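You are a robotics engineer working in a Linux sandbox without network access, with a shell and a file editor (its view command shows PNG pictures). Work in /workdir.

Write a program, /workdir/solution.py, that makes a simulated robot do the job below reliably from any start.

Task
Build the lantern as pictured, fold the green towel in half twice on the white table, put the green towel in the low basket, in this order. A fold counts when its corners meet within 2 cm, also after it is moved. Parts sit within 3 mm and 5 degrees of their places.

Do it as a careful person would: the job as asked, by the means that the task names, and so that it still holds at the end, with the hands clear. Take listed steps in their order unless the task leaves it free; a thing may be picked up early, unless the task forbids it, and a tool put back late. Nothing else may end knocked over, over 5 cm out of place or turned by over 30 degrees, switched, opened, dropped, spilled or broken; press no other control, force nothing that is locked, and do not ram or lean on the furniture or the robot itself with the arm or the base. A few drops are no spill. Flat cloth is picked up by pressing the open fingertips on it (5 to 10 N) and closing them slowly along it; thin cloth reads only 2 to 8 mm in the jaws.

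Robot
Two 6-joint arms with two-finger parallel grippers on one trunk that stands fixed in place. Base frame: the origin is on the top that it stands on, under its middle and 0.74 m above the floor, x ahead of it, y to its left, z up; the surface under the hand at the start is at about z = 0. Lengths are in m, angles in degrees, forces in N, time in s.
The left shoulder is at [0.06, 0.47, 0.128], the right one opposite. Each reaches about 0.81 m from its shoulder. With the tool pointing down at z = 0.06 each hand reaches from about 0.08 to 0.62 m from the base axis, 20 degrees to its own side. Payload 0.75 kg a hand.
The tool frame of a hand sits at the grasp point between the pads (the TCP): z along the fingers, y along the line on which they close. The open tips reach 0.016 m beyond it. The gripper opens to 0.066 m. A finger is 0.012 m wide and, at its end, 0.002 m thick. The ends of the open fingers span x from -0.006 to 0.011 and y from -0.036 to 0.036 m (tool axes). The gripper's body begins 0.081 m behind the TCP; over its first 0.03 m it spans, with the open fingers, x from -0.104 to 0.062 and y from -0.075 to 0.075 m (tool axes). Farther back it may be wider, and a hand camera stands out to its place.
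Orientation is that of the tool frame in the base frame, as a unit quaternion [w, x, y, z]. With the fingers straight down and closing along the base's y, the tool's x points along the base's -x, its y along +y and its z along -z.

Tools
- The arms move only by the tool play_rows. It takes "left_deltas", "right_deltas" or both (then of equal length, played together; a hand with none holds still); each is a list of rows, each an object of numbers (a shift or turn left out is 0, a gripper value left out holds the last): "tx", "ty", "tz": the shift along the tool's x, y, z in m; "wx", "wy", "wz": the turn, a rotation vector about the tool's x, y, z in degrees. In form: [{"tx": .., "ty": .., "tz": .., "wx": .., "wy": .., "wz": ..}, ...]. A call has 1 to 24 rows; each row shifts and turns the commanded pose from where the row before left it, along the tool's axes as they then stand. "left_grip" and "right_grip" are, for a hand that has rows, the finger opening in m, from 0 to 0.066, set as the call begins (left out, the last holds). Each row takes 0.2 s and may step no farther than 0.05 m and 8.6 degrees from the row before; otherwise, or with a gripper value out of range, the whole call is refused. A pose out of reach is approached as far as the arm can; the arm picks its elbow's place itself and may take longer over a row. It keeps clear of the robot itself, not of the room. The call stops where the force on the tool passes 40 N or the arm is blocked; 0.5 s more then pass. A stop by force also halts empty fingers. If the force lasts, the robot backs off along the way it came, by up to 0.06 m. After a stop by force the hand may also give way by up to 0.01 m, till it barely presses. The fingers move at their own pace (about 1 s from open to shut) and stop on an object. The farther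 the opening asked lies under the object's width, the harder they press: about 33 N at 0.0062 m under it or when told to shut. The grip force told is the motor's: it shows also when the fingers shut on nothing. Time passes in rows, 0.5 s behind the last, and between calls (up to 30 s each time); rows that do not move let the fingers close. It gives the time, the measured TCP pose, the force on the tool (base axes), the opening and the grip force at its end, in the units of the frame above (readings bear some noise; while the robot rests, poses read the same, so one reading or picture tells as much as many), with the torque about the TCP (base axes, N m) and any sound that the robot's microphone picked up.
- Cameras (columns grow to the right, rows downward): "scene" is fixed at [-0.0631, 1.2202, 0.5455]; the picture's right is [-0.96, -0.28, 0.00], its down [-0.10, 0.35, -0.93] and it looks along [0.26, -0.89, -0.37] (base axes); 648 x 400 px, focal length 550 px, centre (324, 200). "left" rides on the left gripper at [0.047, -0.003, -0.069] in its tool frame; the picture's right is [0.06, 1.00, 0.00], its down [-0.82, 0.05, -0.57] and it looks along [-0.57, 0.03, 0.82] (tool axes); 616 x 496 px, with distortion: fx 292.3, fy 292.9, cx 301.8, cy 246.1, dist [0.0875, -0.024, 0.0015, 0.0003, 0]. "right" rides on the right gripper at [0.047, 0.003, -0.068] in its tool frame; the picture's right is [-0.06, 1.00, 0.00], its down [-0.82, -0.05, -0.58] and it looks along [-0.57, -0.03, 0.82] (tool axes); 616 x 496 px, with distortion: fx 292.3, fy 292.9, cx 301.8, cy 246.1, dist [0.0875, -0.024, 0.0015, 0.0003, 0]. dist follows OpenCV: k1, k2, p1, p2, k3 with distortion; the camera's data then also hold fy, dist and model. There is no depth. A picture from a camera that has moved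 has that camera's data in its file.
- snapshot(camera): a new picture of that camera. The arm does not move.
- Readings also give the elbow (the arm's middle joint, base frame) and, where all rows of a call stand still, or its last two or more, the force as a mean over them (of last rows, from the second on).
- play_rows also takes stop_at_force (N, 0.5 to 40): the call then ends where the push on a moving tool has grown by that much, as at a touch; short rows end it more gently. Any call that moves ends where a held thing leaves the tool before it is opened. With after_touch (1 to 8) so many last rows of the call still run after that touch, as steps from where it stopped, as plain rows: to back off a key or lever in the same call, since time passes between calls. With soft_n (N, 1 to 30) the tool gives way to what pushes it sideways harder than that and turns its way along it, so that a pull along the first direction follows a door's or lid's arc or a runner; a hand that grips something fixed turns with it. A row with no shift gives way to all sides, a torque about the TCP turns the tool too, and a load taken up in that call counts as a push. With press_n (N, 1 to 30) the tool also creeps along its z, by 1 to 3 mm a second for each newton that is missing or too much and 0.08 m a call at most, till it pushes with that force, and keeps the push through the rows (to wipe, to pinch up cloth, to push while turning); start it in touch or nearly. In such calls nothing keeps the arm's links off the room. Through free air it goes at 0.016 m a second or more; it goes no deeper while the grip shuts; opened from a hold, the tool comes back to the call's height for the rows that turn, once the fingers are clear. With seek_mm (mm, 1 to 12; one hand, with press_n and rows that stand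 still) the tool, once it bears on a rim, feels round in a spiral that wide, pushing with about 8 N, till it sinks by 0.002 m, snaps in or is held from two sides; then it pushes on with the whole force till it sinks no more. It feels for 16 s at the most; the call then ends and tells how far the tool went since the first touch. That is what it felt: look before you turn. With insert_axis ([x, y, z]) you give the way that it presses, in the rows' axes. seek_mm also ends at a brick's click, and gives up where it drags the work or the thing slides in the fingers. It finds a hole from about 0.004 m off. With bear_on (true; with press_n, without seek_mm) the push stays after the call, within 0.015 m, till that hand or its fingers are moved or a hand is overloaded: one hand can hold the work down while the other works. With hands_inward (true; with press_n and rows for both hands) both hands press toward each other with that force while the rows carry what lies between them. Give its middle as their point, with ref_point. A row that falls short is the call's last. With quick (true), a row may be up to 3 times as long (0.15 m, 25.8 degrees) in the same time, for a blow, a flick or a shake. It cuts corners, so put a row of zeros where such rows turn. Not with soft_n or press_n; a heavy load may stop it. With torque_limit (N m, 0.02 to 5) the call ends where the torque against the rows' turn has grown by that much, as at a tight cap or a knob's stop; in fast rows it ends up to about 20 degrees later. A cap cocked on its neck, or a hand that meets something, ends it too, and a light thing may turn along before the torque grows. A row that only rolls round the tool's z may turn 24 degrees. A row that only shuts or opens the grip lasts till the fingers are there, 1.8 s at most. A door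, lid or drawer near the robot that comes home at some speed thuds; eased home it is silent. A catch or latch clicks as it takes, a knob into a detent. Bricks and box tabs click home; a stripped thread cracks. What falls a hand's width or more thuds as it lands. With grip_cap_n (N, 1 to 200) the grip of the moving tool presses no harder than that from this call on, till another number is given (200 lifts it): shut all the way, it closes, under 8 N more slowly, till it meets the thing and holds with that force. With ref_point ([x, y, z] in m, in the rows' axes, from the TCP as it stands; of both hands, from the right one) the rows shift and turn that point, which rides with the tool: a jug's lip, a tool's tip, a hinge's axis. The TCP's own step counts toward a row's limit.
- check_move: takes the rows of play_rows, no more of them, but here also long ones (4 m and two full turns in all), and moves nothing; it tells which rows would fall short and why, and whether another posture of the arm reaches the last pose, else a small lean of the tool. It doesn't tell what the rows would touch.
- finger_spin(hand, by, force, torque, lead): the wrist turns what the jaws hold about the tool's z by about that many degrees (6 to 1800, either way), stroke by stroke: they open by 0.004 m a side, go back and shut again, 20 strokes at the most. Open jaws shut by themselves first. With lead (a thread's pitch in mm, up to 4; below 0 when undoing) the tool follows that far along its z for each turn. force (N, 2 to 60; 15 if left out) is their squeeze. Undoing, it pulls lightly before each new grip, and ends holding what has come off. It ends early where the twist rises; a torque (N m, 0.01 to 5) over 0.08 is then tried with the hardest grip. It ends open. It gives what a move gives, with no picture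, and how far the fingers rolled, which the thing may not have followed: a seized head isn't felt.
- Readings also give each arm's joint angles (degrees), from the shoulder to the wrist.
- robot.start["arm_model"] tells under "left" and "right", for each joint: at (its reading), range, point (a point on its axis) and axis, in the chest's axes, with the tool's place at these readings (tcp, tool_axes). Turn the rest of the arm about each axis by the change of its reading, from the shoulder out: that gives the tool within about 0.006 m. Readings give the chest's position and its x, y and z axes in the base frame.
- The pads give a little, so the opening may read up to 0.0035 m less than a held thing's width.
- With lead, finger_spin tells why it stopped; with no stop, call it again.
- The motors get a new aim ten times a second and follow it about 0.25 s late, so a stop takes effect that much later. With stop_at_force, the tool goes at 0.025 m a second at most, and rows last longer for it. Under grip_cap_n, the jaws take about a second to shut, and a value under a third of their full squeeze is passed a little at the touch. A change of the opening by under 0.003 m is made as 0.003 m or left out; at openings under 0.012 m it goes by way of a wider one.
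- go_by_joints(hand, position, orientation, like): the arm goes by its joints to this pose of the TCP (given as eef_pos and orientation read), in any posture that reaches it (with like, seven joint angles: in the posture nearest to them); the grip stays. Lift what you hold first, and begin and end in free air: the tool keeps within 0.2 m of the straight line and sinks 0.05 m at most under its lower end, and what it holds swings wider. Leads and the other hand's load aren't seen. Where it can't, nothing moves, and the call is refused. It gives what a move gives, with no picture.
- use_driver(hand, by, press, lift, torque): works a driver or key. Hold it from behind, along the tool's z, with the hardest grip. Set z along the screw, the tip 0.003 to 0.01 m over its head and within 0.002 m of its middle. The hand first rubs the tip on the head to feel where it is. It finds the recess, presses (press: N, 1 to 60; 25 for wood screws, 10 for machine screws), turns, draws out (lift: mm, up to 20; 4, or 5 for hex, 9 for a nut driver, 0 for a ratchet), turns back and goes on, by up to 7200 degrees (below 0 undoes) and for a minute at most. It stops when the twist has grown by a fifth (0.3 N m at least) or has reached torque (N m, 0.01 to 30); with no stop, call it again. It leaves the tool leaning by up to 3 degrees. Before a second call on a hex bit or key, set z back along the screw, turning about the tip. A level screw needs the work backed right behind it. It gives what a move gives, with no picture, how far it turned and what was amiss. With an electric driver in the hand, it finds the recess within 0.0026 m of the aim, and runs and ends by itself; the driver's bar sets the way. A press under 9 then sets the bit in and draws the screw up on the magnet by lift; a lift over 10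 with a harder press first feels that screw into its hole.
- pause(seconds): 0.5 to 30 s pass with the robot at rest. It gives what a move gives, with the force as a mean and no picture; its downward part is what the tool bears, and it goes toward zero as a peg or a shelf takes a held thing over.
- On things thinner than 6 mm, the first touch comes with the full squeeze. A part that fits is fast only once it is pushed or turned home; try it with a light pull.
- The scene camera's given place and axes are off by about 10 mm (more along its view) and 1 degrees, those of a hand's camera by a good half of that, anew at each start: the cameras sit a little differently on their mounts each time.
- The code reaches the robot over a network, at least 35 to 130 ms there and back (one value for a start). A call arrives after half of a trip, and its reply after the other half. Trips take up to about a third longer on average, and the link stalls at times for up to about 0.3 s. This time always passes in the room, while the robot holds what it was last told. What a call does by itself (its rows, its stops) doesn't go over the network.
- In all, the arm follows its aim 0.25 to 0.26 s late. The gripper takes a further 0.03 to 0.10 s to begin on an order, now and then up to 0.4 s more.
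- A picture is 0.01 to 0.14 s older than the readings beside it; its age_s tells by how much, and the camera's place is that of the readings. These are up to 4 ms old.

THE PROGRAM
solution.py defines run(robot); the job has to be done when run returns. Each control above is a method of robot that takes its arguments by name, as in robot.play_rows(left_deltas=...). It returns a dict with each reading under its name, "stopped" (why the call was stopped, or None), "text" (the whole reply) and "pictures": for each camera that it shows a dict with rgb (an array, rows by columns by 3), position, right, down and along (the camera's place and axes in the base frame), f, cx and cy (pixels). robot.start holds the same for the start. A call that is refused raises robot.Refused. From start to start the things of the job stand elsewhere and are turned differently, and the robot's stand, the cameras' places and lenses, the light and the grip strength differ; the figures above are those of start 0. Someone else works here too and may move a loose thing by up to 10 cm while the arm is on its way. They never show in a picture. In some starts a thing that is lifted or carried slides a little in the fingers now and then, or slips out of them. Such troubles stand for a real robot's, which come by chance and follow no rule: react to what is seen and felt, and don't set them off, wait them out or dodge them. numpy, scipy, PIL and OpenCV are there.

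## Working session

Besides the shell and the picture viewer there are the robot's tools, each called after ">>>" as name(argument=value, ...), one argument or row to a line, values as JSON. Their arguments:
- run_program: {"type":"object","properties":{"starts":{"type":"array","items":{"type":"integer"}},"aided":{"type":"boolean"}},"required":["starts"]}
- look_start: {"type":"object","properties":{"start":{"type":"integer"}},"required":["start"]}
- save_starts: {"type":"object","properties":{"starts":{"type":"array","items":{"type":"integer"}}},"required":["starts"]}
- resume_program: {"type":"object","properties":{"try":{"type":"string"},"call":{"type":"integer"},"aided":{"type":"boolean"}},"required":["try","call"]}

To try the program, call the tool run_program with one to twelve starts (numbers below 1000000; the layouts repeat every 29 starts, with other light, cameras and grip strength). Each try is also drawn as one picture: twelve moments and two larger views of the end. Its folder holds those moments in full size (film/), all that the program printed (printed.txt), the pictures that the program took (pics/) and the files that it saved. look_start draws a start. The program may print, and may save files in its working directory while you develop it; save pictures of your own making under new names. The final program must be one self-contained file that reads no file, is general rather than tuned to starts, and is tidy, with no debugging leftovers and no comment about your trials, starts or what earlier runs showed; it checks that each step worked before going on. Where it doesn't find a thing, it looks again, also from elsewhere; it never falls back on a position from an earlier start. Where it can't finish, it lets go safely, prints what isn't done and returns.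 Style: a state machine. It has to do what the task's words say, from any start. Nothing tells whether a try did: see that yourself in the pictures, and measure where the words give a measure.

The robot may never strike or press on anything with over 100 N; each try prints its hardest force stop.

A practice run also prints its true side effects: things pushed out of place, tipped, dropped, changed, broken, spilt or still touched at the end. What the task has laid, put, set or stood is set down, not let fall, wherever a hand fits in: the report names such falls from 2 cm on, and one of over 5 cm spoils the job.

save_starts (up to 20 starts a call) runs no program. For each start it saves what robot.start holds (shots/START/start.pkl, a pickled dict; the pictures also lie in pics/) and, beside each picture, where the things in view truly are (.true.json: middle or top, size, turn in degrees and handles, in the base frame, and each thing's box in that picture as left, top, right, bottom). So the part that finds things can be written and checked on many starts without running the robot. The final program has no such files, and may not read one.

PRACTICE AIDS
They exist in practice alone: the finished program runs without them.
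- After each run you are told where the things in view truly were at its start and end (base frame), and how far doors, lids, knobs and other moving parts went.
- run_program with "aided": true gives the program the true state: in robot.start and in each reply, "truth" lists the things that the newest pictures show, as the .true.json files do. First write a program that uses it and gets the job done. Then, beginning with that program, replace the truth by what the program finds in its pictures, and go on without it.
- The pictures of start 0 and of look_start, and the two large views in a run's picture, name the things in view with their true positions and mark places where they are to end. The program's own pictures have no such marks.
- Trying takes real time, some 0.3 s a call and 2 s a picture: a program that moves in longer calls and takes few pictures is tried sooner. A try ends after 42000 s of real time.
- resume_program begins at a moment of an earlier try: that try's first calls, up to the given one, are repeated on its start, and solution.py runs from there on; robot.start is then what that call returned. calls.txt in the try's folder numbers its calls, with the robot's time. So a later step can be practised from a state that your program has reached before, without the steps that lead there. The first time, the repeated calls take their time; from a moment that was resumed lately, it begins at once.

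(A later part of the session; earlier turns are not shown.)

```bash
cd /workdir && cat src/40_parts.py
```

```text
# ---------------------------------------------------------------- finding the lantern's parts

class Shape:
    """A part as a solid of revolution. Walls and rims are (radius, height) in mm; a negative radius faces inward."""

    def __init__(self, name, colour, outer, rims, inner=((0, 0),), glossy=False):
        self.name, self.colour, self.rims, self.glossy = name, np.array(colour), np.array(rims) * MM, glossy
        outer, inner = np.array(outer) * MM, np.array(inner) * MM
        self.radius, self.height = outer.max(0)
        self.levels = np.unique(np.r_[np.arange(0, self.height, MM), outer[:, 1], inner[:, 1]])
        self.outer, self.inner = (np.interp(self.levels, wall[:, 1], wall[:, 0]) for wall in (outer, inner))

    def met_at(self, eye, points):
        """How far along the way from the eye to each point the solid is first met; infinite where it is not."""
        rays = points - eye
        share = (self.levels - eye[2]) / rays[:, 2:]
        radius = np.hypot(eye[0] + rays[:, :1] * share, eye[1] + rays[:, 1:2] * share)
        return np.where((self.inner <= radius) & (radius <= self.outer) & (share > 0), share, np.inf).min(1)

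    def silhouette(self, eye):
        """Points on the outline as seen from the eye, with the directions along it and away from the solid."""
        spokes = np.array([direction(angle) for angle in range(0, 360, 4)])
        points = [spokes * abs(radius) + UP * height for radius, height in self.rims]
        away = [spokes * np.sign(radius) for radius, _ in self.rims]
        along = [np.cross(UP, spokes)] * len(self.rims)
        if self.height > 2 * self.radius and length(eye[:2]) > self.radius:
            heights = np.arange(0.003, self.height - 0.002, 0.0025)[:, None]
            for side in (1, -1):
                spoke = direction(heading(eye) + side * np.degrees(np.arccos(self.radius / length(eye[:2]))))
                points.append(spoke * self.radius + UP * heights)
                away.append(spoke + 0 * heights)
                along.append(UP + 0 * heights)
        points, along, away = map(np.vstack, (points, along, away))
        free = np.isinf(self.met_at(eye, points + away * 0.0002))
        keep = free | (self is TEALIGHT)           # its wax also stands out against its own metal side
        return points[keep], along[keep], away[keep], free[keep]


# Colours are red, green, blue and coolness; the last tells wax and bright brass from the white table.
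TABLE_COLOUR, BROWN = np.array([0.85, 0.85, 0.85, 1.0]), (0.08, 0.04, 0.02, 0.3)
FOOT = Shape("foot", BROWN, [(44, 0), (44, 5.5), (30, 14), (30, 17), (37, 21), (37, 24), (27.6, 24.1), (27.6, 30)],
             [(44, 0), (44, 5.5), (37, 24), (27.6, 30)], [(0, 24), (23.2, 24.1)])
CUP = Shape("cup", (1.0, 0.55, 0.4, 0.22), [(22.5, 0), (22.5, 14)], [(22.5, 0), (22.5, 14)], [(0, 4), (19.7, 4.1)],
            glossy=True)
TEALIGHT = Shape("tealight", (1.0, 0.95, 0.85, 0.6), [(18.4, 0), (18.4, 16.6)], [(18.4, 16.6)])
GLASS = Shape("glass", (0.32, 0.12, 0.06, 0.3), [(31, 0), (31, 70)], [(31, 0), (31, 70)], glossy=True)
BAND = Shape("band", BROWN, [(35, 0), (35, 16)], [(35, 0), (35, 16), (-31.7, 0), (-31.7, 16)], [(31.7, 0)])
CROWN = Shape("crown", BROWN, [(27.3, 0), (27.3, 5.9), (32, 6), (32, 16.6), (21.5, 25)],
              [(27.3, 0), (32, 6), (32, 16.6), (21.5, 25)], [(13, 0)])
PARTS = (FOOT, CUP, TEALIGHT, GLASS, BAND, CROWN)


class Outline:
    """The edges that a part should show in a view, and the colour in which each stands out from what is behind it."""

    def __init__(self, view, shape, pose, others, close=False):
        points, along, away, free = shape.silhouette(pose.inward(view.camera.p))
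        behind, nearest = np.tile(TABLE_COLOUR, (len(points), 1)), np.full(len(points), np.inf)
        for other, place in others.items():
            met = other.met_at(place.inward(view.camera.p), place.inward(pose.outward(points + away * MM)))
            behind[met < nearest], nearest = other.colour, np.minimum(met, nearest)
        step = (behind - shape.colour) / (np.minimum(behind, shape.colour) + 0.06) * (free | np.isinf(nearest))[:, None]
        pixels, ahead, beside = (view.project(pose.outward(points + 0.0001 * shift)) for shift in (0, along, away))
        normals = unit(ahead - pixels)[:, ::-1] * [1, -1]
        normals *= np.sign(((beside - pixels) * normals).sum(1, keepdims=True))
        if close and shape is TEALIGHT:            # brightness gives a finer edge, but may rise or fall there
            outside, inside = (sample(view.light, pixels + side * 2.5 * normals)[:, 1] for side in (1, -1))
            clear = np.abs(outside - inside) > 0.12 * inside
            step[clear] = np.outer(np.sign(outside - inside), [0, 0.6, 0, 0])[clear]
        strongest = np.eye(4)[np.abs(step).argmax(1)]
        keep = (nearest > 1) & (np.abs(step).max(1) > 0.3)
        self.whole = len(points)
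        self.points, self.pixels, self.normals = points[keep], pixels[keep], normals[keep]
        self.mix, self.strength = (strongest * np.sign(step))[keep], np.abs(step).max(1)[keep]


class Sighting:
    """A part's outline fitted to a picture."""

    def __init__(self, view, shape, pose, match, extent):
        self.view, self.shape, self.pose = view, shape, pose
        self.match = match                 # share of the visible outline that lies on edges
        self.extent = extent               # share of the whole outline that does
        self.in_camera = view.camera.inverse() * pose


def best_shift(view, shape, guess, others, shifts, pitch):
    """The guess moved by that one of the shifts at which the outline matches the picture best."""
    outline = Outline(view, shape, guess, others)
    every = slice(None, None, len(outline.points) // 45 + 1)
    normals, mix = outline.normals[every], outline.mix[every]
    pixels = view.project(guess.outward(outline.points[every]) + shifts[:, None])
    reach = max(2.5, 0.8 * pitch * view.focal[0] / length(guess.p - view.camera.p))
    outside, inside = ((sample(view.channels, pixels + side * reach * normals) * mix).sum(2) for side in (1, -1))
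    step = np.log((np.abs(outside) + 0.04) / (np.abs(inside) + 0.04)) * mix.sum(1) / np.log1p(outline.strength[every])
    shown = view.shows(pixels)
    return guess.shifted(shifts[((np.clip(step, -0.7, 0.7) * shown).sum(1) / (shown.sum(1) + 6)).argmax()])


def search_table(view, shape, guess, others, slack):
    if len(Outline(view, shape, guess, others).points) < 14:
        return guess
    return best_shift(view, shape, guess, others, Chart((-slack, -slack), (slack, slack), 0.003).points().reshape(-1, 3), 0.003)


def search_near(view, shape, guess, others, slack):
    ray = guess.p - view.camera.p
    pixel = length(ray) / view.focal[0]
    across = unit(np.cross(ray, view.camera.R[:, 1]))
    aside = np.linspace(-slack, slack, min(2 * int(slack / pixel / 2.5) + 3, 41))
    deeper = np.linspace(-1.5 * slack, 1.5 * slack, 2 * int(slack / pixel * shape.radius / length(ray) / 2) + 3)
    grid = np.stack(np.meshgrid(aside, aside, deeper), -1).reshape(-1, 3)
    shifts = grid @ np.array([across, np.cross(across, unit(ray)), unit(ray)])
    return best_shift(view, shape, guess, others, shifts, aside[1] - aside[0])


def sight(view, shape, guess, others=None, slack=0.0, lean=0.3, least=0.6):
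    """Fits a part near a guessed pose that may be off by `slack` and tilted by `lean`; None if it is not there."""
    others = others or {}
    middle = view.camera.inward(guess.p)
    if middle[2] < 0.5 * length(middle) or len(Outline(view, shape, guess, others).points) < 14:
        return None
    start = pose = search_near(view, shape, guess, others, slack) if slack else guess
    prior, change = np.array([1 / 6, 1 / 6, 1 / 6, 1 / lean, 1 / lean]), np.zeros(5)

    def placed(change):
        return start * Pose.of(np.r_[change, 0])

    for reach in (6, 4, 2, 2):
        outline = Outline(view, shape, pose, others, close=reach == 2)
        if len(outline.points) < 14:
            return None
        found, contrast = find_steps(view.channels, outline.pixels, outline.normals, outline.mix, reach)
        found -= outline.normals * outline.mix[:, 3:]          # a colour spreads by about a pixel
        shown = view.shows(outline.pixels) & view.shows(found)
        good = shown & (contrast > (0.008 if shape.glossy else 0.04) * outline.strength)

        def gaps(change):
            return ((view.project(placed(change).outward(outline.points)) - found) * outline.normals).sum(1)

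        misfit = gaps(change)
        slopes = np.stack([(gaps(change + 0.01 * axis) - misfit) / 0.01 for axis in np.eye(5)], 1)
        step = np.zeros(5)
        for scale in (reach, reach / 2, reach / 3, reach / 4):
            weights = good / (1 + ((misfit + slopes @ step) / scale) ** 2)
            step = -np.linalg.solve(slopes.T * weights @ slopes + np.diag(prior ** 2),
                                    slopes.T @ (weights * misfit) + prior ** 2 * change)
        change = change + step
        pose = placed(change)
    hits = (good & (np.abs(gaps(change)) < 0.6 + 0.0003 * view.focal[0] / middle[2])).sum()
    if hits < 14 or hits < least * shown.sum():
        return None
    return Sighting(view, shape, pose, hits / shown.sum(), hits / outline.whole)


def is_warm(light):
    return light[..., 0] > 1.6 * light[..., 2] + 0.004


def colour_fits(sighting):
    """Whether the picture has the part's colour where the fitted part is, and not where it is open."""
    view, shape, pose = sighting.view, sighting.shape, sighting.pose
    points = np.array([direction(angle) * share * shape.radius + UP * shape.height * 0.8
                       for share in np.linspace(0.1, 0.95, 12) for angle in range(0, 360, 20)])
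    pixels = view.project(pose.outward(points))
    shown = view.shows(pixels)
    solid = np.isfinite(shape.met_at(pose.inward(view.camera.p), points))[shown]
    light = sample(view.light, pixels)[shown]
    if solid.sum() < 12:
        return False
    red, green, blue = np.median(light[solid], axis=0)
    if shape is TEALIGHT:
        return red > 0.2 and 0.55 * red < blue < red and np.std(light[:, 1]) < 0.3 * green
    if shape is GLASS:                     # much of it may only mirror the room
        return np.mean((light[:, 0] > 0.13) & (light[:, 0] > 2.5 * light[:, 1])) > 0.2
    if np.mean(is_warm(light) == solid) < 0.8:
        return False
    if shape is CUP:
        return green > 0.035 and green > 5 * blue and red < 2.7 * green
    return red < 0.17


def patches(view, shapes):
    """For each patch in the view that has the colour and size of one of these parts: the part and where its middle would be."""
    chart = Chart(view.camera.p - 0.6, view.camera.p + 0.6, 0.003)
    image, valid = view.from_above(chart, 0.015)
    red, blue = image[..., 0], image[..., 2]
    warm = cv2.morphologyEx(np.uint8(is_warm(image) & valid), cv2.MORPH_CLOSE, disc(2))
    bright = blurred(red, 1.5)
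    waxy = (blurred(blue, 1.0) < 0.88 * blurred(red, 1.0)) & (blue > 0.65 * red) & (blue > 0.25)
    pale = np.uint8((waxy | (bright > 1.08 * cv2.morphologyEx(bright, cv2.MORPH_OPEN, disc(11)) + 0.03) & (blue > 0.4)) & valid)
    for mask, kinds in ((warm, set(shapes) - {TEALIGHT}), (cv2.erode(pale, disc(3)), set(shapes) & {TEALIGHT})):
        for contour in cv2.findContours(mask, cv2.RETR_EXTERNAL, cv2.CHAIN_APPROX_NONE)[0]:
            (column, row), radius = cv2.minEnclosingCircle(contour)
            ray = at_height(chart.place([row, column]), 0.015) - view.camera.p
            yield {shape: view.camera.p + ray * (shape.height / 2 - view.camera.p[2]) / ray[2] for shape in kinds
                   if (0.2 if shape is TEALIGHT else 0.6) < radius * chart.step / shape.radius < (3.2 if shape is GLASS else 1.8)}


def clearest(sightings):
    return max(filter(None, sightings), key=lambda s: s.match + 0.2 * s.extent, default=None)


def spot_parts(view, shapes, slack):
    """Sightings of these parts, standing anywhere on the table in the view."""
    sightings = []
    for patch in patches(view, shapes):
        found = [sight(view, shape, Pose(at_height(middle, 0)), slack=0.015 + 0.2 * slack, least=0.72) for shape, middle in patch.items()]
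        sightings.append(clearest(s for s in found if s and s.extent > 0.45 and abs(s.pose.p[2]) < slack and colour_fits(s)))
    return list(filter(None, sightings))


def spot_lying(view, shape):
    """The pose of a tall part that lies on its side in the view, or None."""
    found = [sight(view, shape, Pose(at_height(patch[shape], shape.radius) - axis * shape.height / 2, tipped(axis)),
                   slack=0.012, lean=8, least=0.72)
             for patch in patches(view, [shape]) if patch for axis in map(direction, range(0, 180, 15))]
    best = clearest(s for s in found if s and s.extent > 0.6 and abs(s.pose.tilt() - 90) < 8
                    and abs(s.pose.outward(UP * shape.height / 2)[2] - shape.radius) < 0.012 and colour_fits(s))
    return best and Pose(at_height(best.pose.p, shape.radius), tipped(at_height(best.pose.R[:, 2], 0)))


def agreed(sightings, within):
    """Of the sightings of each part, those that agree best on where it stands."""
    kept = []
    for shape in PARTS:
        own = [s for s in sightings if s.shape is shape]
        groups = [[s for s in own if length(s.pose.p - middle.pose.p) < within] for middle in own]
        kept += max(groups, key=lambda group: sum(s.match * s.extent for s in group), default=[])
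    return kept


def calibrate(arms, sightings, known):
    """Fits the arms' errors so that all sightings of a part meet on the table; gives the parts' places."""
    shapes = [shape for shape in PARTS if shape not in known and any(s.shape is shape for s in sightings)]
    views = list({id(s.view): s.view for s in sightings}.values())
    spread = np.tile([3, 3, 3, 3, 3, 3, 2, 2, 2, 0.3, 0.3, 0.3], len(arms))
    middles = np.array([s.in_camera.outward(UP * s.shape.height / 2) for s in sightings])
    ranges = np.linalg.norm(middles, axis=1)
    radii = np.array([s.shape.radius * s.view.focal[0] for s in sightings]) / ranges
    weights = np.array([min(1.0, s.extent + 0.1) ** 2 for s in sightings])[:, None]

    def unpack(values):
        errors = dict(zip(arms, values[:len(spread)].reshape(-1, 12)))
        places = values[len(spread):-1].reshape(-1, 2) * MM
        return errors, {**known, **{shape: at_height(xy, 0) for shape, xy in zip(shapes, places)}}

    def misfit(values):
        errors, places = unpack(values)
        cameras = {id(v): v.arm.true_pose(v.joints, errors[v.arm]) * v.arm.mount for v in views}
        expected = np.array([cameras[id(s.view)].inward(places[s.shape] + UP * s.shape.height / 2) for s in sightings])
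        aside = (unit(expected) - unit(middles)) / 0.003
        size = (np.log(np.linalg.norm(expected, axis=1) / ranges) * radii - values[-1]) / 0.4
        return np.r_[(np.c_[aside, size] * weights).ravel(), values[:len(spread)] / spread, values[-1] / 0.3]

    start = [np.median([s.pose.p[:2] for s in sightings if s.shape is shape], axis=0) / MM for shape in shapes]
    values = np.concatenate([arm.errors for arm in arms] + start + [[0.0]])
    for loss, scale in (("soft_l1", 3.0), ("cauchy", 2.0)):
        fit = least_squares(misfit, values, loss=loss, f_scale=scale, max_nfev=25)
        values = fit.x
    errors, places = unpack(values)
    for arm in arms:
        arm.errors = errors[arm]
    return places


def is_green(light):
    return (light[..., 1] > 1.22 * light[..., 0]) & (light[..., 1] > 1.08 * light[..., 2]) & (light[..., 1] > 0.04)


class Ground:
    """A map of the table round the parts: where it is bare, and where other things stand."""

    def __init__(self, views, parts, shoulder):
        self.chart = chart = Chart((-0.1, -0.2), (0.8, 0.85), 0.005)
        points = chart.points()
        seen, bare, green = np.zeros((3, *chart.shape))
        for view in views:
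            covered = np.zeros((view.height, view.width), np.uint8)
            for shape, place in parts.items():
                hull = [place + direction(angle) * (shape.radius + 0.012) + UP * height
                        for angle in range(0, 360, 20) for height in (0, shape.height)]
                if view.camera.inward(place)[2] > 0.1:
                    cv2.fillConvexPoly(covered, cv2.convexHull(np.int32(view.project(np.array(hull)))), 1)
            pixels = view.project(points)
            light = sample(view.light, pixels)
            valid = view.shows(pixels) & (sample(covered, pixels) == 0) & (np.linalg.norm(points - view.camera.p, axis=2) < 0.62)
            seen += valid
            bare += valid & (light.min(2) > 0.3) & (light.min(2) > 0.75 * light.max(2))
            green += valid & is_green(light)
        towel = cv2.morphologyEx(np.uint8(green > 0.5 * seen), cv2.MORPH_OPEN, disc(2))
        self.towel_side = points[towel > 0, 1].max(initial=chart.low[1])
        taken = (bare + green < 0.7 * seen) & (cv2.dilate(towel, disc(3)) == 0)
        base = np.linalg.norm(points[..., :2] - shoulder[:2], axis=2) < 0.14
        taken = cv2.morphologyEx(np.uint8(taken & ~base), cv2.MORPH_OPEN, np.ones((2, 2)))
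        self.room = (cv2.distanceTransform(1 - taken, cv2.DIST_L2, 5) - cv2.distanceTransform(taken, cv2.DIST_L2, 5)) * chart.step
        self.bare_room = cv2.distanceTransform(np.uint8((seen > 0) & (taken == 0) & ~base), cv2.DIST_L2, 5) * chart.step
```

```bash
cd /workdir && cat src/50_lantern.py
```

```text
# ---------------------------------------------------------------- building the lantern

SEAT = {FOOT: 0.0, CUP: 0.024, TEALIGHT: 0.0287, GLASS: 0.024, BAND: 0.024, CROWN: 0.088}    # above the table
MOUTH = {FOOT: 0.0, CUP: 0.030, TEALIGHT: 0.038, GLASS: 0.030, BAND: 0.094, CROWN: 0.094}   # where it enters
# Where the fingertips take each part: how far ahead of them its axis is, their height on it and its width there.
# The band is wider than the jaws open, so it is taken by a chord.
GRIP = {FOOT: (0.0, 0.025, 0.055), CUP: (0.0, 0.008, 0.045), TEALIGHT: (0.0, 0.010, 0.038),
        GLASS: (0.0, 0.050, 0.062), BAND: (0.019, 0.003, 0.065), CROWN: (0.0, 0.008, 0.064)}
BAND_SQUEEZE = 0.0626                                      # a harder grip would shoot it out of the jaws
CLEAR_HEIGHT = 0.135

# Looks over the left arm's side of the table: bearing, reach, height, yaw from the bearing, lean.
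SURVEY = [(-35, 0.33, 0.23, 0, 15), (-65, 0.33, 0.23, 0, 10), (-75, 0.17, 0.22, -15, -3), (-35, 0.16, 0.22, 0, -3),
          (5, 0.17, 0.22, 10, -3), (0, 0.33, 0.23, 0, 15), (-5, 0.36, 0.21, -75, 10), (-25, 0.44, 0.20, -110, 5),
          (-55, 0.42, 0.20, 80, 10), (-65, 0.30, 0.19, 60, 20)]
SURVEY_AGAIN = [(-45, 0.42, 0.2, 20, 10), (-20, 0.42, 0.2, 0, 10), (5, 0.42, 0.2, 10, 10), (25, 0.28, 0.22, 0, 5),
                (-15, 0.25, 0.2, 30, 0), (-55, 0.24, 0.2, -30, 0), (-70, 0.38, 0.2, -50, 5), (-80, 0.26, 0.2, -45, 5),
                (-40, 0.30, 0.2, 150, 0), (-60, 0.44, 0.2, 0, 5)]


def hand_hull(opening):
    """Points on the outside of the hand, tool frame."""
    half = opening / 2 / MM
    fingers = [(x + (x - 2.5) * share * 1.3, side * (half + 3 + 19 * share), 16 - 44 * share)
               for x in (-6, 2.5, 11) for side in (1, -1) for share in (0, 0.25, 0.5, 1, 1.5)]
    body = [(x, y, -81) for x in (-35, 0, 35) for y in (-75, -40, 0, 40, 75)]
    ends = [(x, y, z) for x, z in ((-104, -81), (-70, -81), (45, -52), (66, -62)) for y in (-25, 0, 25)]
    return np.array(fingers + body + ends) * MM


def clearance(points, posts):
    """Least distance of points from upright posts (x, y, radius, height)."""
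    aside = np.linalg.norm(points[:, None, :2] - posts[:, :2], axis=2) - posts[:, 2]
    above = points[:, 2:] - posts[:, 3]
    return np.where((aside > 0) & (above > 0), np.hypot(aside, above), np.maximum(aside, above)).min()


def is_lying(part):
    return part.tilt() > 45


class Lantern:
    """The left arm's work: it finds the parts and fits them together one by one."""

    def __init__(self, rig):
        self.rig, self.arm = rig, rig.left
        self.places = {}                   # where each loose part, and the foot, stands
        self.fitted = []                   # parts that sit on the foot
        self.views, self.ground = [], None
        self.held = None                   # pose of the part in the hand, tool frame
        self.taken_at = None               # the hand's pose when it took that part
        self.width, self.lean, self.tries = 0.0, 0.0, 0
        self.tilt = np.eye(3)              # of the part in turn, if it lies askew or on its side
        self.stood_at = None               # where that part last stood upright on the table
        self.foot_lost = self.part_lost = False

    def stack(self, foot=None):
        foot = self.places[FOOT] if foot is None else foot
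        return {shape: Pose(foot + UP * SEAT[shape]) for shape in [FOOT] + self.fitted}

    def standing(self, but=None):
        things = {**{shape: Pose(place) for shape, place in self.places.items()}, **self.stack()}
        return {shape: pose for shape, pose in things.items() if shape is not but}

    def look_around(self, stations):
        views = []
        for bearing, reach, height, yaw, lean in stations:
            place = at_height(self.arm.shoulder + direction(bearing) * reach, height)
            self.arm.travel(Pose(place, hand_axes(bearing + yaw, lean)), CLEAR_HEIGHT, OPEN)
            views.append(self.arm.look())
        return views

    def sightings_in(self, views, slack):
        for view in views:
            view.place()
        found = [sight(view, shape, Pose(place), self.standing(but=shape), slack, least=0.72)
                 for view in views for shape, place in self.places.items()]
        return [s for s in found if s and s.extent > 0.4 and colour_fits(s)]

    def survey(self):
        """Finds all parts and calibrates the left arm on them."""
        views = self.look_around(SURVEY)
        self.arm.get_to_know_camera(views)
        for slack, stations in ((0.06, []), (0.015, []), (0.015, SURVEY_AGAIN)):
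            views += self.look_around(stations)
            for view in views:
                view.place()
            sightings = agreed([s for view in views for s in spot_parts(view, PARTS, slack)], 1.2 * slack)
            if len(sightings) < 6:
                raise Trouble("hardly any of the lantern's parts are in sight")
            self.places = calibrate([self.arm], sightings, {})
            if slack < 0.05 and len(self.places) == len(PARTS):
                self.views = views
                return
        raise Trouble("some of the lantern's parts are not in sight")

    def calibrate_other_arm(self, arm):
        """The right arm looks at the same parts, so that both arms agree on where things are."""
        nearest = sorted(self.places.values(), key=lambda place: place[1])
        views = []
        for i, (bearing, reach, height, twist) in enumerate([(55, 0.33, 0.25, 0), (70, 0.45, 0.17, -35), (62, 0.56, 0.24, 35),
                                                             (50, 0.52, 0.27, -30), (72, 0.55, 0.16, 30), (65, 0.42, 0.30, 0),
                                                             (72, 0.37, 0.17, 30)]):
            place = at_height(arm.shoulder + direction(bearing) * reach, height)
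            pose = arm.viewpoint(place, nearest[i % 3], twist)
            if arm.reaches(pose):
                arm.go(pose, OPEN)
                views.append(arm.look())
        arm.get_to_know_camera(views)
        for view in views:
            view.place()
        sightings = [s for view in views for s in spot_parts(view, PARTS, 0.08)]
        sightings = [s for s in sightings if length(s.pose.p - self.places[s.shape]) < 0.11]
        if len(sightings) < 3:
            raise Trouble("the right hand does not see the lantern's parts")
        calibrate([arm], sightings, self.places)
        sightings = self.sightings_in(self.views + views, 0.01)
        self.places.update(calibrate([self.arm, arm], sightings, {}))
        for view in self.views:
            view.place()
        self.ground = Ground(self.views, self.places, self.arm.shoulder)

    def gripping(self, shape, part, yaw, lean):
        """The hand's pose when it holds a part that has this pose; yaw and lean count as if the part stood upright."""
        ahead, height, _ = GRIP[shape]
        height += 0.004 * np.sin(np.radians(abs(lean)))
        return part.shifted(-UP * 0.007 * is_lying(part)) * tips_at(UP * height - direction(yaw) * ahead, hand_axes(yaw, lean))

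    def opening_for(self, shape):
        return min(OPEN, GRIP[shape][2] + 0.012)

    def rated_ways(self, shape, part, yaws, leans, headroom=0.06):
        """The yaws and leans at which the hand can take a part that has this pose, rated by their ease and the room round it."""
        posts = [(*pose.p[:2], other.radius, pose.p[2] + other.height) for other, pose in self.standing(but=shape).items()
                 if length((pose.p - part.p)[:2]) > 0.015]
        base = self.arm.shoulder[:2]
        posts = np.array(posts + [(*base, 0.11, 0.012), (*base, 0.06, 0.2), (0, 0, 0.05, 0.5)])
        hull, bearing = hand_hull(self.opening_for(shape)), self.arm.bearing(part.p)
        ways = []
        for lean in leans:
            for yaw in yaws:
                pose = self.gripping(shape, part, yaw, lean)
                joints = [self.arm.joints_for(p, margin=5) for p in (pose, pose.shifted(UP * headroom))]
                if all(q is not None and q[2] > 36 for q in joints):
                    points = pose.outward(hull)
                    room = min(clearance(points, posts), 0.02) + min(self.ground.chart.lookup(self.ground.room, points).min(), 0.01)
                    awkward = 0.7 * abs(lean + 10) if shape is BAND else (0.5 if lean < 0 else 0.2) * abs(lean)
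                    ways.append((room / MM - awkward - 0.04 * abs(wrapped(yaw - bearing)), yaw, lean))
        return ways

    def best_way(self, shape, part, leans, headroom=0.06):
        widest = 160 if shape is BAND else 130
        yaws = self.arm.bearing(part.p) + np.arange(-widest, widest, 10) + 3.7 * self.tries % 10
        ways = self.rated_ways(shape, part, yaws, leans, headroom)
        if not ways:
            raise Trouble(f"the {shape.name} is out of reach")
        return max(ways)[1:]

    def way_to_lying(self, shape, part):
        """The end of a lying part that is to be its foot, and the yaw and lean that let the hand stand it up."""
        ways = []
        for end in (part, Pose(part.outward(UP * shape.height), tipped(-part.R[:, 2]))):
            for side, lean in np.ndindex(2, 4):
                yaw, lean = heading(end.R[:, 2]) + 180 * side, (40 + 5 * lean) * (1 - 2 * side)
                if self.rated_ways(shape, Pose(self.stood_at), self.arm.bearing(self.stood_at) + np.arange(-120, 121, 20), [lean]):
                    remote = length(end.p - self.stood_at) / 0.008         # a thing topples away from where it stood
                    ways += [(merit - remote, *way, end) for merit, *way in self.rated_ways(shape, end, [yaw], [lean])]
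        if not ways:
            raise Trouble(f"the {shape.name} lies out of reach")
        return max(ways, key=lambda way: way[0])[1:]

    def find_foot(self, view, slack, in_hand=None):
        """Sights the foot under the parts that sit on it; a large slack searches the table round about."""
        def others(foot):
            things = {**self.standing(), **self.stack(foot), **(in_hand or {})}
            return {shape: pose for shape, pose in things.items() if shape is not FOOT}

        place = self.places[FOOT]
        if slack > 0.02:
            place = search_table(view, FOOT, Pose(place), others(place), slack).p
        found = sight(view, FOOT, Pose(place), others(place), min(slack, 0.012), least=0.75)
        if found and found.extent > 0.2 and abs(found.pose.p[2]) < 0.006:
            self.places[FOOT], self.foot_lost = found.pose.p, False
            note("foot", found.pose.p / MM, found)
            return True
        return False

    def find_loose(self, view, shape):
        """Searches the table round the part's last place, away from the other parts."""
        others = self.standing(but=shape)
        found = sight(view, shape, search_table(view, shape, Pose(self.places[shape]), {}, 0.12), others, 0.006, least=0.55)
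        if not found or found.extent < 0.5 or abs(found.pose.p[2]) > 0.006 or not colour_fits(found):
            return False
        if any(length((found.pose.p - pose.p)[:2]) < 0.8 * (shape.radius + other.radius) for other, pose in others.items()):
            return False
        self.places[shape] = at_height(found.pose.p, 0)
        return True

    def look_for(self, shape):
        """Looks for a part that is not where it was: from near by, then from all over."""
        arm, was = self.arm, self.places[shape]
        stations = sorted(SURVEY + SURVEY_AGAIN, key=lambda s: length(
            (arm.shoulder + direction(s[0]) * s[1] + direction(s[0] + s[3]) * 0.08 - was)[:2]))
        self.tilt, self.part_lost = np.eye(3), False
        for station in stations:
            view, = self.look_around([station])
            found = [s for s in spot_parts(view, PARTS, 0.012) if s.shape is shape]
            if found:
                self.places[shape] = at_height(found[0].pose.p, 0)
            if self.find_foot(view, 0.12) if shape is FOOT else found or self.find_loose(view, shape):
                return
            lying = shape is GLASS and spot_lying(view, shape)
            if lying:
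                self.places[shape], self.tilt = lying.p, lying.R
                note("lying", lying.p / MM, heading(lying.R[:, 2]))
                return
        self.part_lost = True
        raise Trouble(f"the {shape.name} is not in sight")

    def carry(self, shape, goal):
        """Takes the held part to a pose: round the other things rather than over them, and no higher than it takes."""
        arm, things, hull = self.arm, self.standing(but=shape), hand_hull(self.arm.opening)
        start, end = (at_height((pose * self.held).p, 0) for pose in (arm.target, goal))
        ways = []
        for aside in (0.0, 0.04, -0.04, 0.08, -0.08, 0.12, -0.12):
            bend = np.cross(UP, unit(end - start)) * aside
            way = np.vstack([np.linspace(start, (start + end) / 2 + bend, 10), np.linspace((start + end) / 2 + bend, end, 10)])
            gaps = {other: np.linalg.norm(way[:, :2] - pose.p[:2], axis=1).min() for other, pose in things.items()}
            height = max([0.02] + [things[other].p[2] + other.height for other in things if gaps[other] < 0.17]) + 0.022 + GRIP[shape][1]
            free = min([0.01] + [gaps[other] - other.radius - shape.radius for other in self.places if other not in (shape, FOOT)])
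            poses = [arm.target.toward(goal, share).shifted(bend * (1 - abs(2 * share - 1))) for share in (0.25, 0.5, 0.75)]
            room = min(0.025, *(self.ground.chart.lookup(self.ground.room, pose.outward(hull)).min() for pose in poses))
            middle = arm.above(poses[1], height)
            if not aside or arm.reaches(middle):
                ways.append((free + room - 0.15 * abs(aside), height, [middle] if aside else []))
        _, height, stops = max(ways, key=lambda way: way[0])
        for pose in stops + [goal]:
            arm.travel(pose, height)

    def site(self):
        """Where to build: a spot with room round it, in easy reach and well away from the towel."""
        spots = self.ground.chart.points().reshape(-1, 3)
        reach = np.linalg.norm(spots[:, :2] - self.arm.shoulder[:2], axis=1)
        gaps = np.min([np.linalg.norm(spots - place, axis=1) - shape.radius
                       for shape, place in self.places.items() if shape is not FOOT], axis=0) - FOOT.radius
        room = self.ground.room.ravel()
        merit = (2 * np.minimum(gaps, 0.045) + np.minimum(spots[:, 1] - self.ground.towel_side, 0.29) + np.minimum(room, 0.12)
                 - 0.3 * np.maximum(np.abs(reach - 0.32) - 0.05, 0))
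        staying = np.linalg.norm(spots - self.places[FOOT], axis=1) < 0.005
        usable = (gaps > 0.015) & (room > 0.07) & (self.ground.bare_room.ravel() > 0.03) & (0.2 < reach) & (reach < 0.45)
        return spots[np.where(staying, merit + 0.015, np.where(usable, merit, -1)).argmax()]

    def pick(self, shape):
        arm, part = self.arm, Pose(self.places[shape], self.tilt)
        level, askew = part.p[2] if part.p[2] > 0.01 else 0.0, part.tilt() > 1
        self.tries += 1
        if is_lying(part):
            yaw, self.lean, part = self.way_to_lying(shape, part)
            over = UP * (shape.radius + 0.015)
        else:
            yaw, self.lean = self.best_way(shape, part, range(-20, 36, 5))
            over = part.R[:, 2] * (shape.height - GRIP[shape][1] + 0.004)
        back = -direction(yaw) * (0.005 if shape is BAND else 0.0)       # the band is nudged into the jaws
        lookout = self.gripping(shape, part.shifted(over), yaw, self.lean) * Pose([0.012, 0, -0.045])
        arm.travel(lookout, CLEAR_HEIGHT, self.opening_for(shape))
        for slack in (0.012, 0.003):
            found = sight(arm.look(), shape, part, self.standing(but=shape), slack, lean=4 if askew else 0.3, least=0.55)
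            if not found:
                self.look_for(shape)
                raise Trouble(f"the {shape.name} has been moved")
            ray = found.pose.p - found.view.camera.p
            place = found.pose.p + ray * (np.clip(found.pose.p[2], level - 0.002, level + 0.004) - found.pose.p[2]) / ray[2]
            part = Pose(place, tipped(found.pose.R[:, 2] * [1, 1, not is_lying(part)]) if askew else part.R)
            hover = self.gripping(shape, part.shifted(over + back), yaw, self.lean)
            note("pick", shape.name, yaw, self.lean, place / MM, found)
            for attempt in range(6):
                miss = (hover.outward(TIPS) - arm.tips) @ about_z(yaw)
                if length(miss) < 0.002 and abs(miss[1]) < max(0.0005, (self.opening_for(shape) - GRIP[shape][2]) / 5):
                    break
                arm.play(arm.ease_down(hover, 0.005))
                if slack > 0.01:
                    break
        self.places[shape], self.tilt = place, part.R
        self.stood_at = self.stood_at if level else place
        grip = self.gripping(shape, part, yaw, self.lean)
        arm.move(grip.shifted(back), grip.shifted(-1.4 * back), step=0.003, free=False)
        for attempt in range(3):
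            high = arm.tips[2] - grip.outward(TIPS)[2]
            if abs(high) < 0.001:
                break
            if high > 0.005:
                raise Trouble(f"a finger has come down on the {shape.name}")
            arm.move(arm.target.shifted(-UP * high), step=0.001, free=False)
        if shape is BAND:
            place = self.places[BAND] = at_height(arm.tips + direction(yaw) * GRIP[BAND][0], place[2])
        arm.hold_still(5, grip=BAND_SQUEEZE if shape is BAND else 0)
        self.held, self.taken_at, self.width = arm.pose.inverse() * Pose(place, part.R), arm.target, arm.opening
        note("gripped", arm.opening / MM, (arm.pose.p - arm.target.p) / MM, arm.force)
        if abs(arm.opening - GRIP[shape][2]) > (0.0008 if shape is BAND else 0.005):
            raise Trouble(f"the fingers have missed the {shape.name}")
        arm.move(arm.target.shifted(unit(over) * 0.04), step=0.01)
        self.measure_held(shape, arm.look(), 0.005, 4 if askew else 1.5)

    def is_holding(self):
        least = BAND_SQUEEZE + 0.0006 if self.width > BAND_SQUEEZE + 0.0015 else max(0.03, self.width - 0.003)
        return self.held is not None and least < self.arm.opening < self.width + 0.002

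    def measure_held(self, shape, view, slack=0.004, lean=1.5):
        found = sight(view, shape, view.tool * self.held, self.standing(but=shape), slack, lean, least=0.5)
        if not found or not self.is_holding():
            raise Trouble(f"the {shape.name} is not held as it should be")
        self.held = view.tool.inverse() * found.pose
        note("held", self.held.p / MM, found.pose.R[:2, 2] * 57.3, found, self.arm.opening / MM)

    def measure_seat(self, shape, view, slack):
        """The lantern's axis at table level, from the outlines of the foot and the glass; None if neither shows."""
        in_hand = {shape: view.tool * self.held}
        seen = self.find_foot(view, slack, in_hand)
        found = [self.places[FOOT]] if seen else []
        foot, things = self.places[FOOT], {**self.standing(), **in_hand}
        glass = GLASS in self.fitted and sight(view, GLASS, things.pop(GLASS), things, least=0.6)
        if glass and glass.extent > 0.2:
            ray = glass.pose.outward(UP * GLASS.height) - view.camera.p
            rim = view.camera.p + ray * (foot[2] + SEAT[GLASS] + GLASS.height - view.camera.p[2]) / ray[2]
            note("glass", rim / MM, glass)
            if length((rim - foot)[:2]) < 0.004:
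                found.append(at_height(rim, foot[2]))
        return np.mean(found, axis=0) if found else None

    def upright(self, yaw):
        """The hand's axes that have the held part upright."""
        R = hand_axes(yaw, self.lean)
        return turned(np.degrees(np.cross(R @ self.held.R[:, 2], UP))) @ R

    def holding_at(self, place, R):
        return Pose(place - R @ self.held.p, R)

    def let_go(self, shape):
        arm = self.arm
        start = arm.target.shifted(UP * np.clip(arm.pose.p[2] - arm.target.p[2], 0.0, 0.01))
        if length(start.p - arm.target.p) > 0.001:
            arm.move(start.shifted(-UP * 0.0005), free=False)
        for attempt in range(3):
            arm.hold_still(3, grip=self.opening_for(shape))
            if arm.opening > self.opening_for(shape) - (0.0005 if shape is BAND else 0.003):
                break
            arm.hold_still(2, grip=arm.opening - 0.005)        # the gripper ignores an order that changes too little
        self.held = None
        away = -unit(at_height(start.R[:, 2] - start.R[:, 0], 0))
        if shape is BAND:
            start = start.shifted(away * 0.025 + UP * 0.002)
        arm.move(start, start.shifted(UP * 0.02), start.shifted(UP * 0.05 + away * 0.001 * max(self.lean, 0)), step=0.006)

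    def put_back(self, shape):
        """Frees the hand; a part that it still holds goes back where it was taken."""
        arm = self.arm
        arm.hold_still(1)
        if self.is_holding() and length(arm.target.p - self.taken_at.p) > 0.003:
            self.carry(shape, self.taken_at.shifted(UP * 0.02))
            arm.move(self.taken_at, step=0.004, free=False)
        self.let_go(shape)

    def set_down(self, shape, place):
        arm = self.arm
        R = self.upright(self.best_way(shape, Pose(place), [self.lean])[0])
        self.carry(shape, self.holding_at(place + UP * 0.02, R))
        self.measure_held(shape, arm.look())
        arm.move(self.holding_at(place - UP * 0.003, R), step=0.003, free=False)
        self.places[shape], self.tilt = at_height((arm.pose * self.held).p, 0), np.eye(3)
        self.let_go(shape)

    def lookouts(self, shape, view):
        """Poses near that of the view from which the foot should show beside the held part, the best first."""
        rated = []
        for shift in Chart((-0.12, -0.12), (0.13, 0.13), 0.06).points(0.05).reshape(-1, 3):
            pose = view.tool.shifted(shift)
            if self.arm.reaches(pose) and self.ground.chart.lookup(self.ground.room, pose.p[None]) > 0.08:
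                things = {**self.stack(self.places[FOOT] - shift), shape: view.tool * self.held}
                outline = Outline(view, FOOT, things.pop(FOOT), things)
                shown = view.shows(outline.pixels).sum() if len(outline.pixels) else 0
                rated.append((shown / outline.whole - 1.5 * length(shift), pose))
        return [pose for _, pose in sorted(rated, key=lambda entry: -entry[0])[:4]]

    def carry_to_lantern(self, shape):
        """Brings the held part over the lantern, also if that has been moved; gives the hand's yaw and the axis."""
        arm = self.arm
        top = max(SEAT[other] + other.height for other in self.stack())
        for attempt in range(3):
            foot = self.places[FOOT]
            yaw, _ = self.best_way(shape, Pose(foot + UP * SEAT[shape]), [self.lean], top + 0.03 - SEAT[shape])
            self.carry(shape, self.holding_at(foot + UP * (top + 0.02), self.upright(yaw)))
            view = arm.look()
            self.measure_held(shape, view)
            if self.find_foot(view, 0.012, {shape: view.tool * self.held}):
                return yaw, self.places[FOOT]
            for lookout in self.lookouts(shape, view):
                arm.go(lookout)
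                view = arm.look()
                if self.find_foot(view, 0.12, {shape: view.tool * self.held}):
                    break
            else:
                break
            if length(self.places[FOOT] - foot) < 0.01:
                return yaw, self.places[FOOT]
        self.foot_lost = True
        raise Trouble("the foot is not where it was")

    def fit(self, shape):
        """Pecks at the seat, in a widening search, till the part goes in; then lowers it home."""
        arm = self.arm
        yaw, axis = self.carry_to_lantern(shape)
        hover = max(MOUTH[shape] + 0.004, *(SEAT[other] + other.height for other in self.stack()))
        hover += 0.016 if shape is TEALIGHT else 0.0           # any lower, its outline mingles with the cup's
        nudge = np.zeros(3)

        def height():
            return (arm.pose * self.held).p[2] - axis[2]

        for attempt in range(12):
            R = self.upright(yaw)
            arm.play(arm.ease_down(self.holding_at(axis + nudge + UP * hover, R), 0.005))
            view = arm.look()
            self.measure_held(shape, view)
            nudge = 0.5 * nudge - 0.6 * at_height((arm.pose * self.held).p - axis, 0)
            measured = self.measure_seat(shape, view, 0.003)
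            axis = axis if measured is None else measured
            aim = axis + nudge + direction(137.5 * attempt) * 0.0008 * np.sqrt(max(0, attempt - 1))
            arm.play(arm.ease_down(self.holding_at(aim + UP * (MOUTH[shape] - 0.005), R), 0.010), free=False)
            note("peck", ((arm.pose * self.held).p - axis - UP * MOUTH[shape]) / MM, arm.force)
            if height() > MOUTH[shape] - 0.002:
                continue
            for depth in (0.004, 0.007):
                arm.move(self.holding_at(aim + UP * (SEAT[shape] - depth), R), step=0.003, free=False)
                note("down", ((arm.pose * self.held).p - axis - UP * SEAT[shape]) / MM, arm.force, arm.opening / MM)
                if height() > SEAT[shape] - depth + 0.0015:
                    break
            else:
                self.foot_lost = True
                raise Trouble(f"the {shape.name} meets no seat")
            if not self.is_holding():
                raise Trouble(f"the {shape.name} has slipped")
            if height() < SEAT[shape] + 0.0015:
                self.let_go(shape)
                return
        raise Trouble(f"the {shape.name} does not go in")

    def band_shows(self, view):
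        """Whether the lower end of the glass, seen from the side, is covered by something dark."""
        foot = self.places[FOOT]
        spokes = np.array([direction(heading(view.camera.p - foot) + angle) for angle in range(-50, 51, 5)])
        band, glass = (np.median([sample(view.light, view.project(foot + spokes * radius + UP * (SEAT[BAND] + z)))[:, 0] for z in heights])
                       for radius, heights in ((BAND.radius, (0.012, 0.014)), (GLASS.radius, (0.024, 0.03))))
        note("band", band * 100, glass * 100)
        return band < 0.5 * glass

    def is_seated(self, shape):
        """Looks whether the part sits in its place; one that lies askew on the lantern is noted as loose there."""
        arm = self.arm
        for turn in (None, 0, 50, -50):
            if turn is not None:
                yaw = arm.bearing(self.places[FOOT]) + turn
                back, height = (0.11, 0.09) if shape is BAND else (0.05, 0.15)
                pose = arm.viewpoint(self.places[FOOT] - direction(yaw) * back + UP * height, self.places[FOOT] + UP * SEAT[shape])
                if not arm.reaches(pose, pose.shifted(UP * 0.06)):
                    continue
                arm.travel(pose, CLEAR_HEIGHT)
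            elif shape is BAND:
                continue
            view = arm.look()
            if not self.find_foot(view, 0.006, {shape: Pose(self.places[FOOT] + UP * SEAT[shape])}):
                continue
            if shape is BAND:
                return self.band_shows(view)
            seat = self.places[FOOT] + UP * SEAT[shape]
            askew = (Pose(seat + UP * 0.005 + direction(angle) * 0.003, tipped(UP - direction(angle) * 0.25)) for angle in range(0, 360, 45))
            found = (sight(view, shape, Pose(seat), self.standing(but=shape), 0.004, lean=3, least=0.65)
                     or clearest(sight(view, shape, guess, self.standing(but=shape), 0.004, lean=5, least=0.75) for guess in askew))
            note("after", found and (found.pose.p - seat) / MM, found and found.pose.tilt(), found)
            if found and found.extent > 0.3 and found.pose.p[2] > seat[2] - 0.003 and (shape is GLASS or colour_fits(found)):
                if length((found.pose.p - seat)[:2]) < 0.004 and found.pose.p[2] < seat[2] + 0.0025 and found.pose.tilt() < 4:
                    return True
                if turn is not None:
                    self.places[shape], self.tilt = found.pose.p, tipped(found.pose.R[:, 2])
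                    return False
        return False

    def accept(self, shape):
        self.fitted.append(shape)
        self.tilt = np.eye(3)
        del self.places[shape]
```

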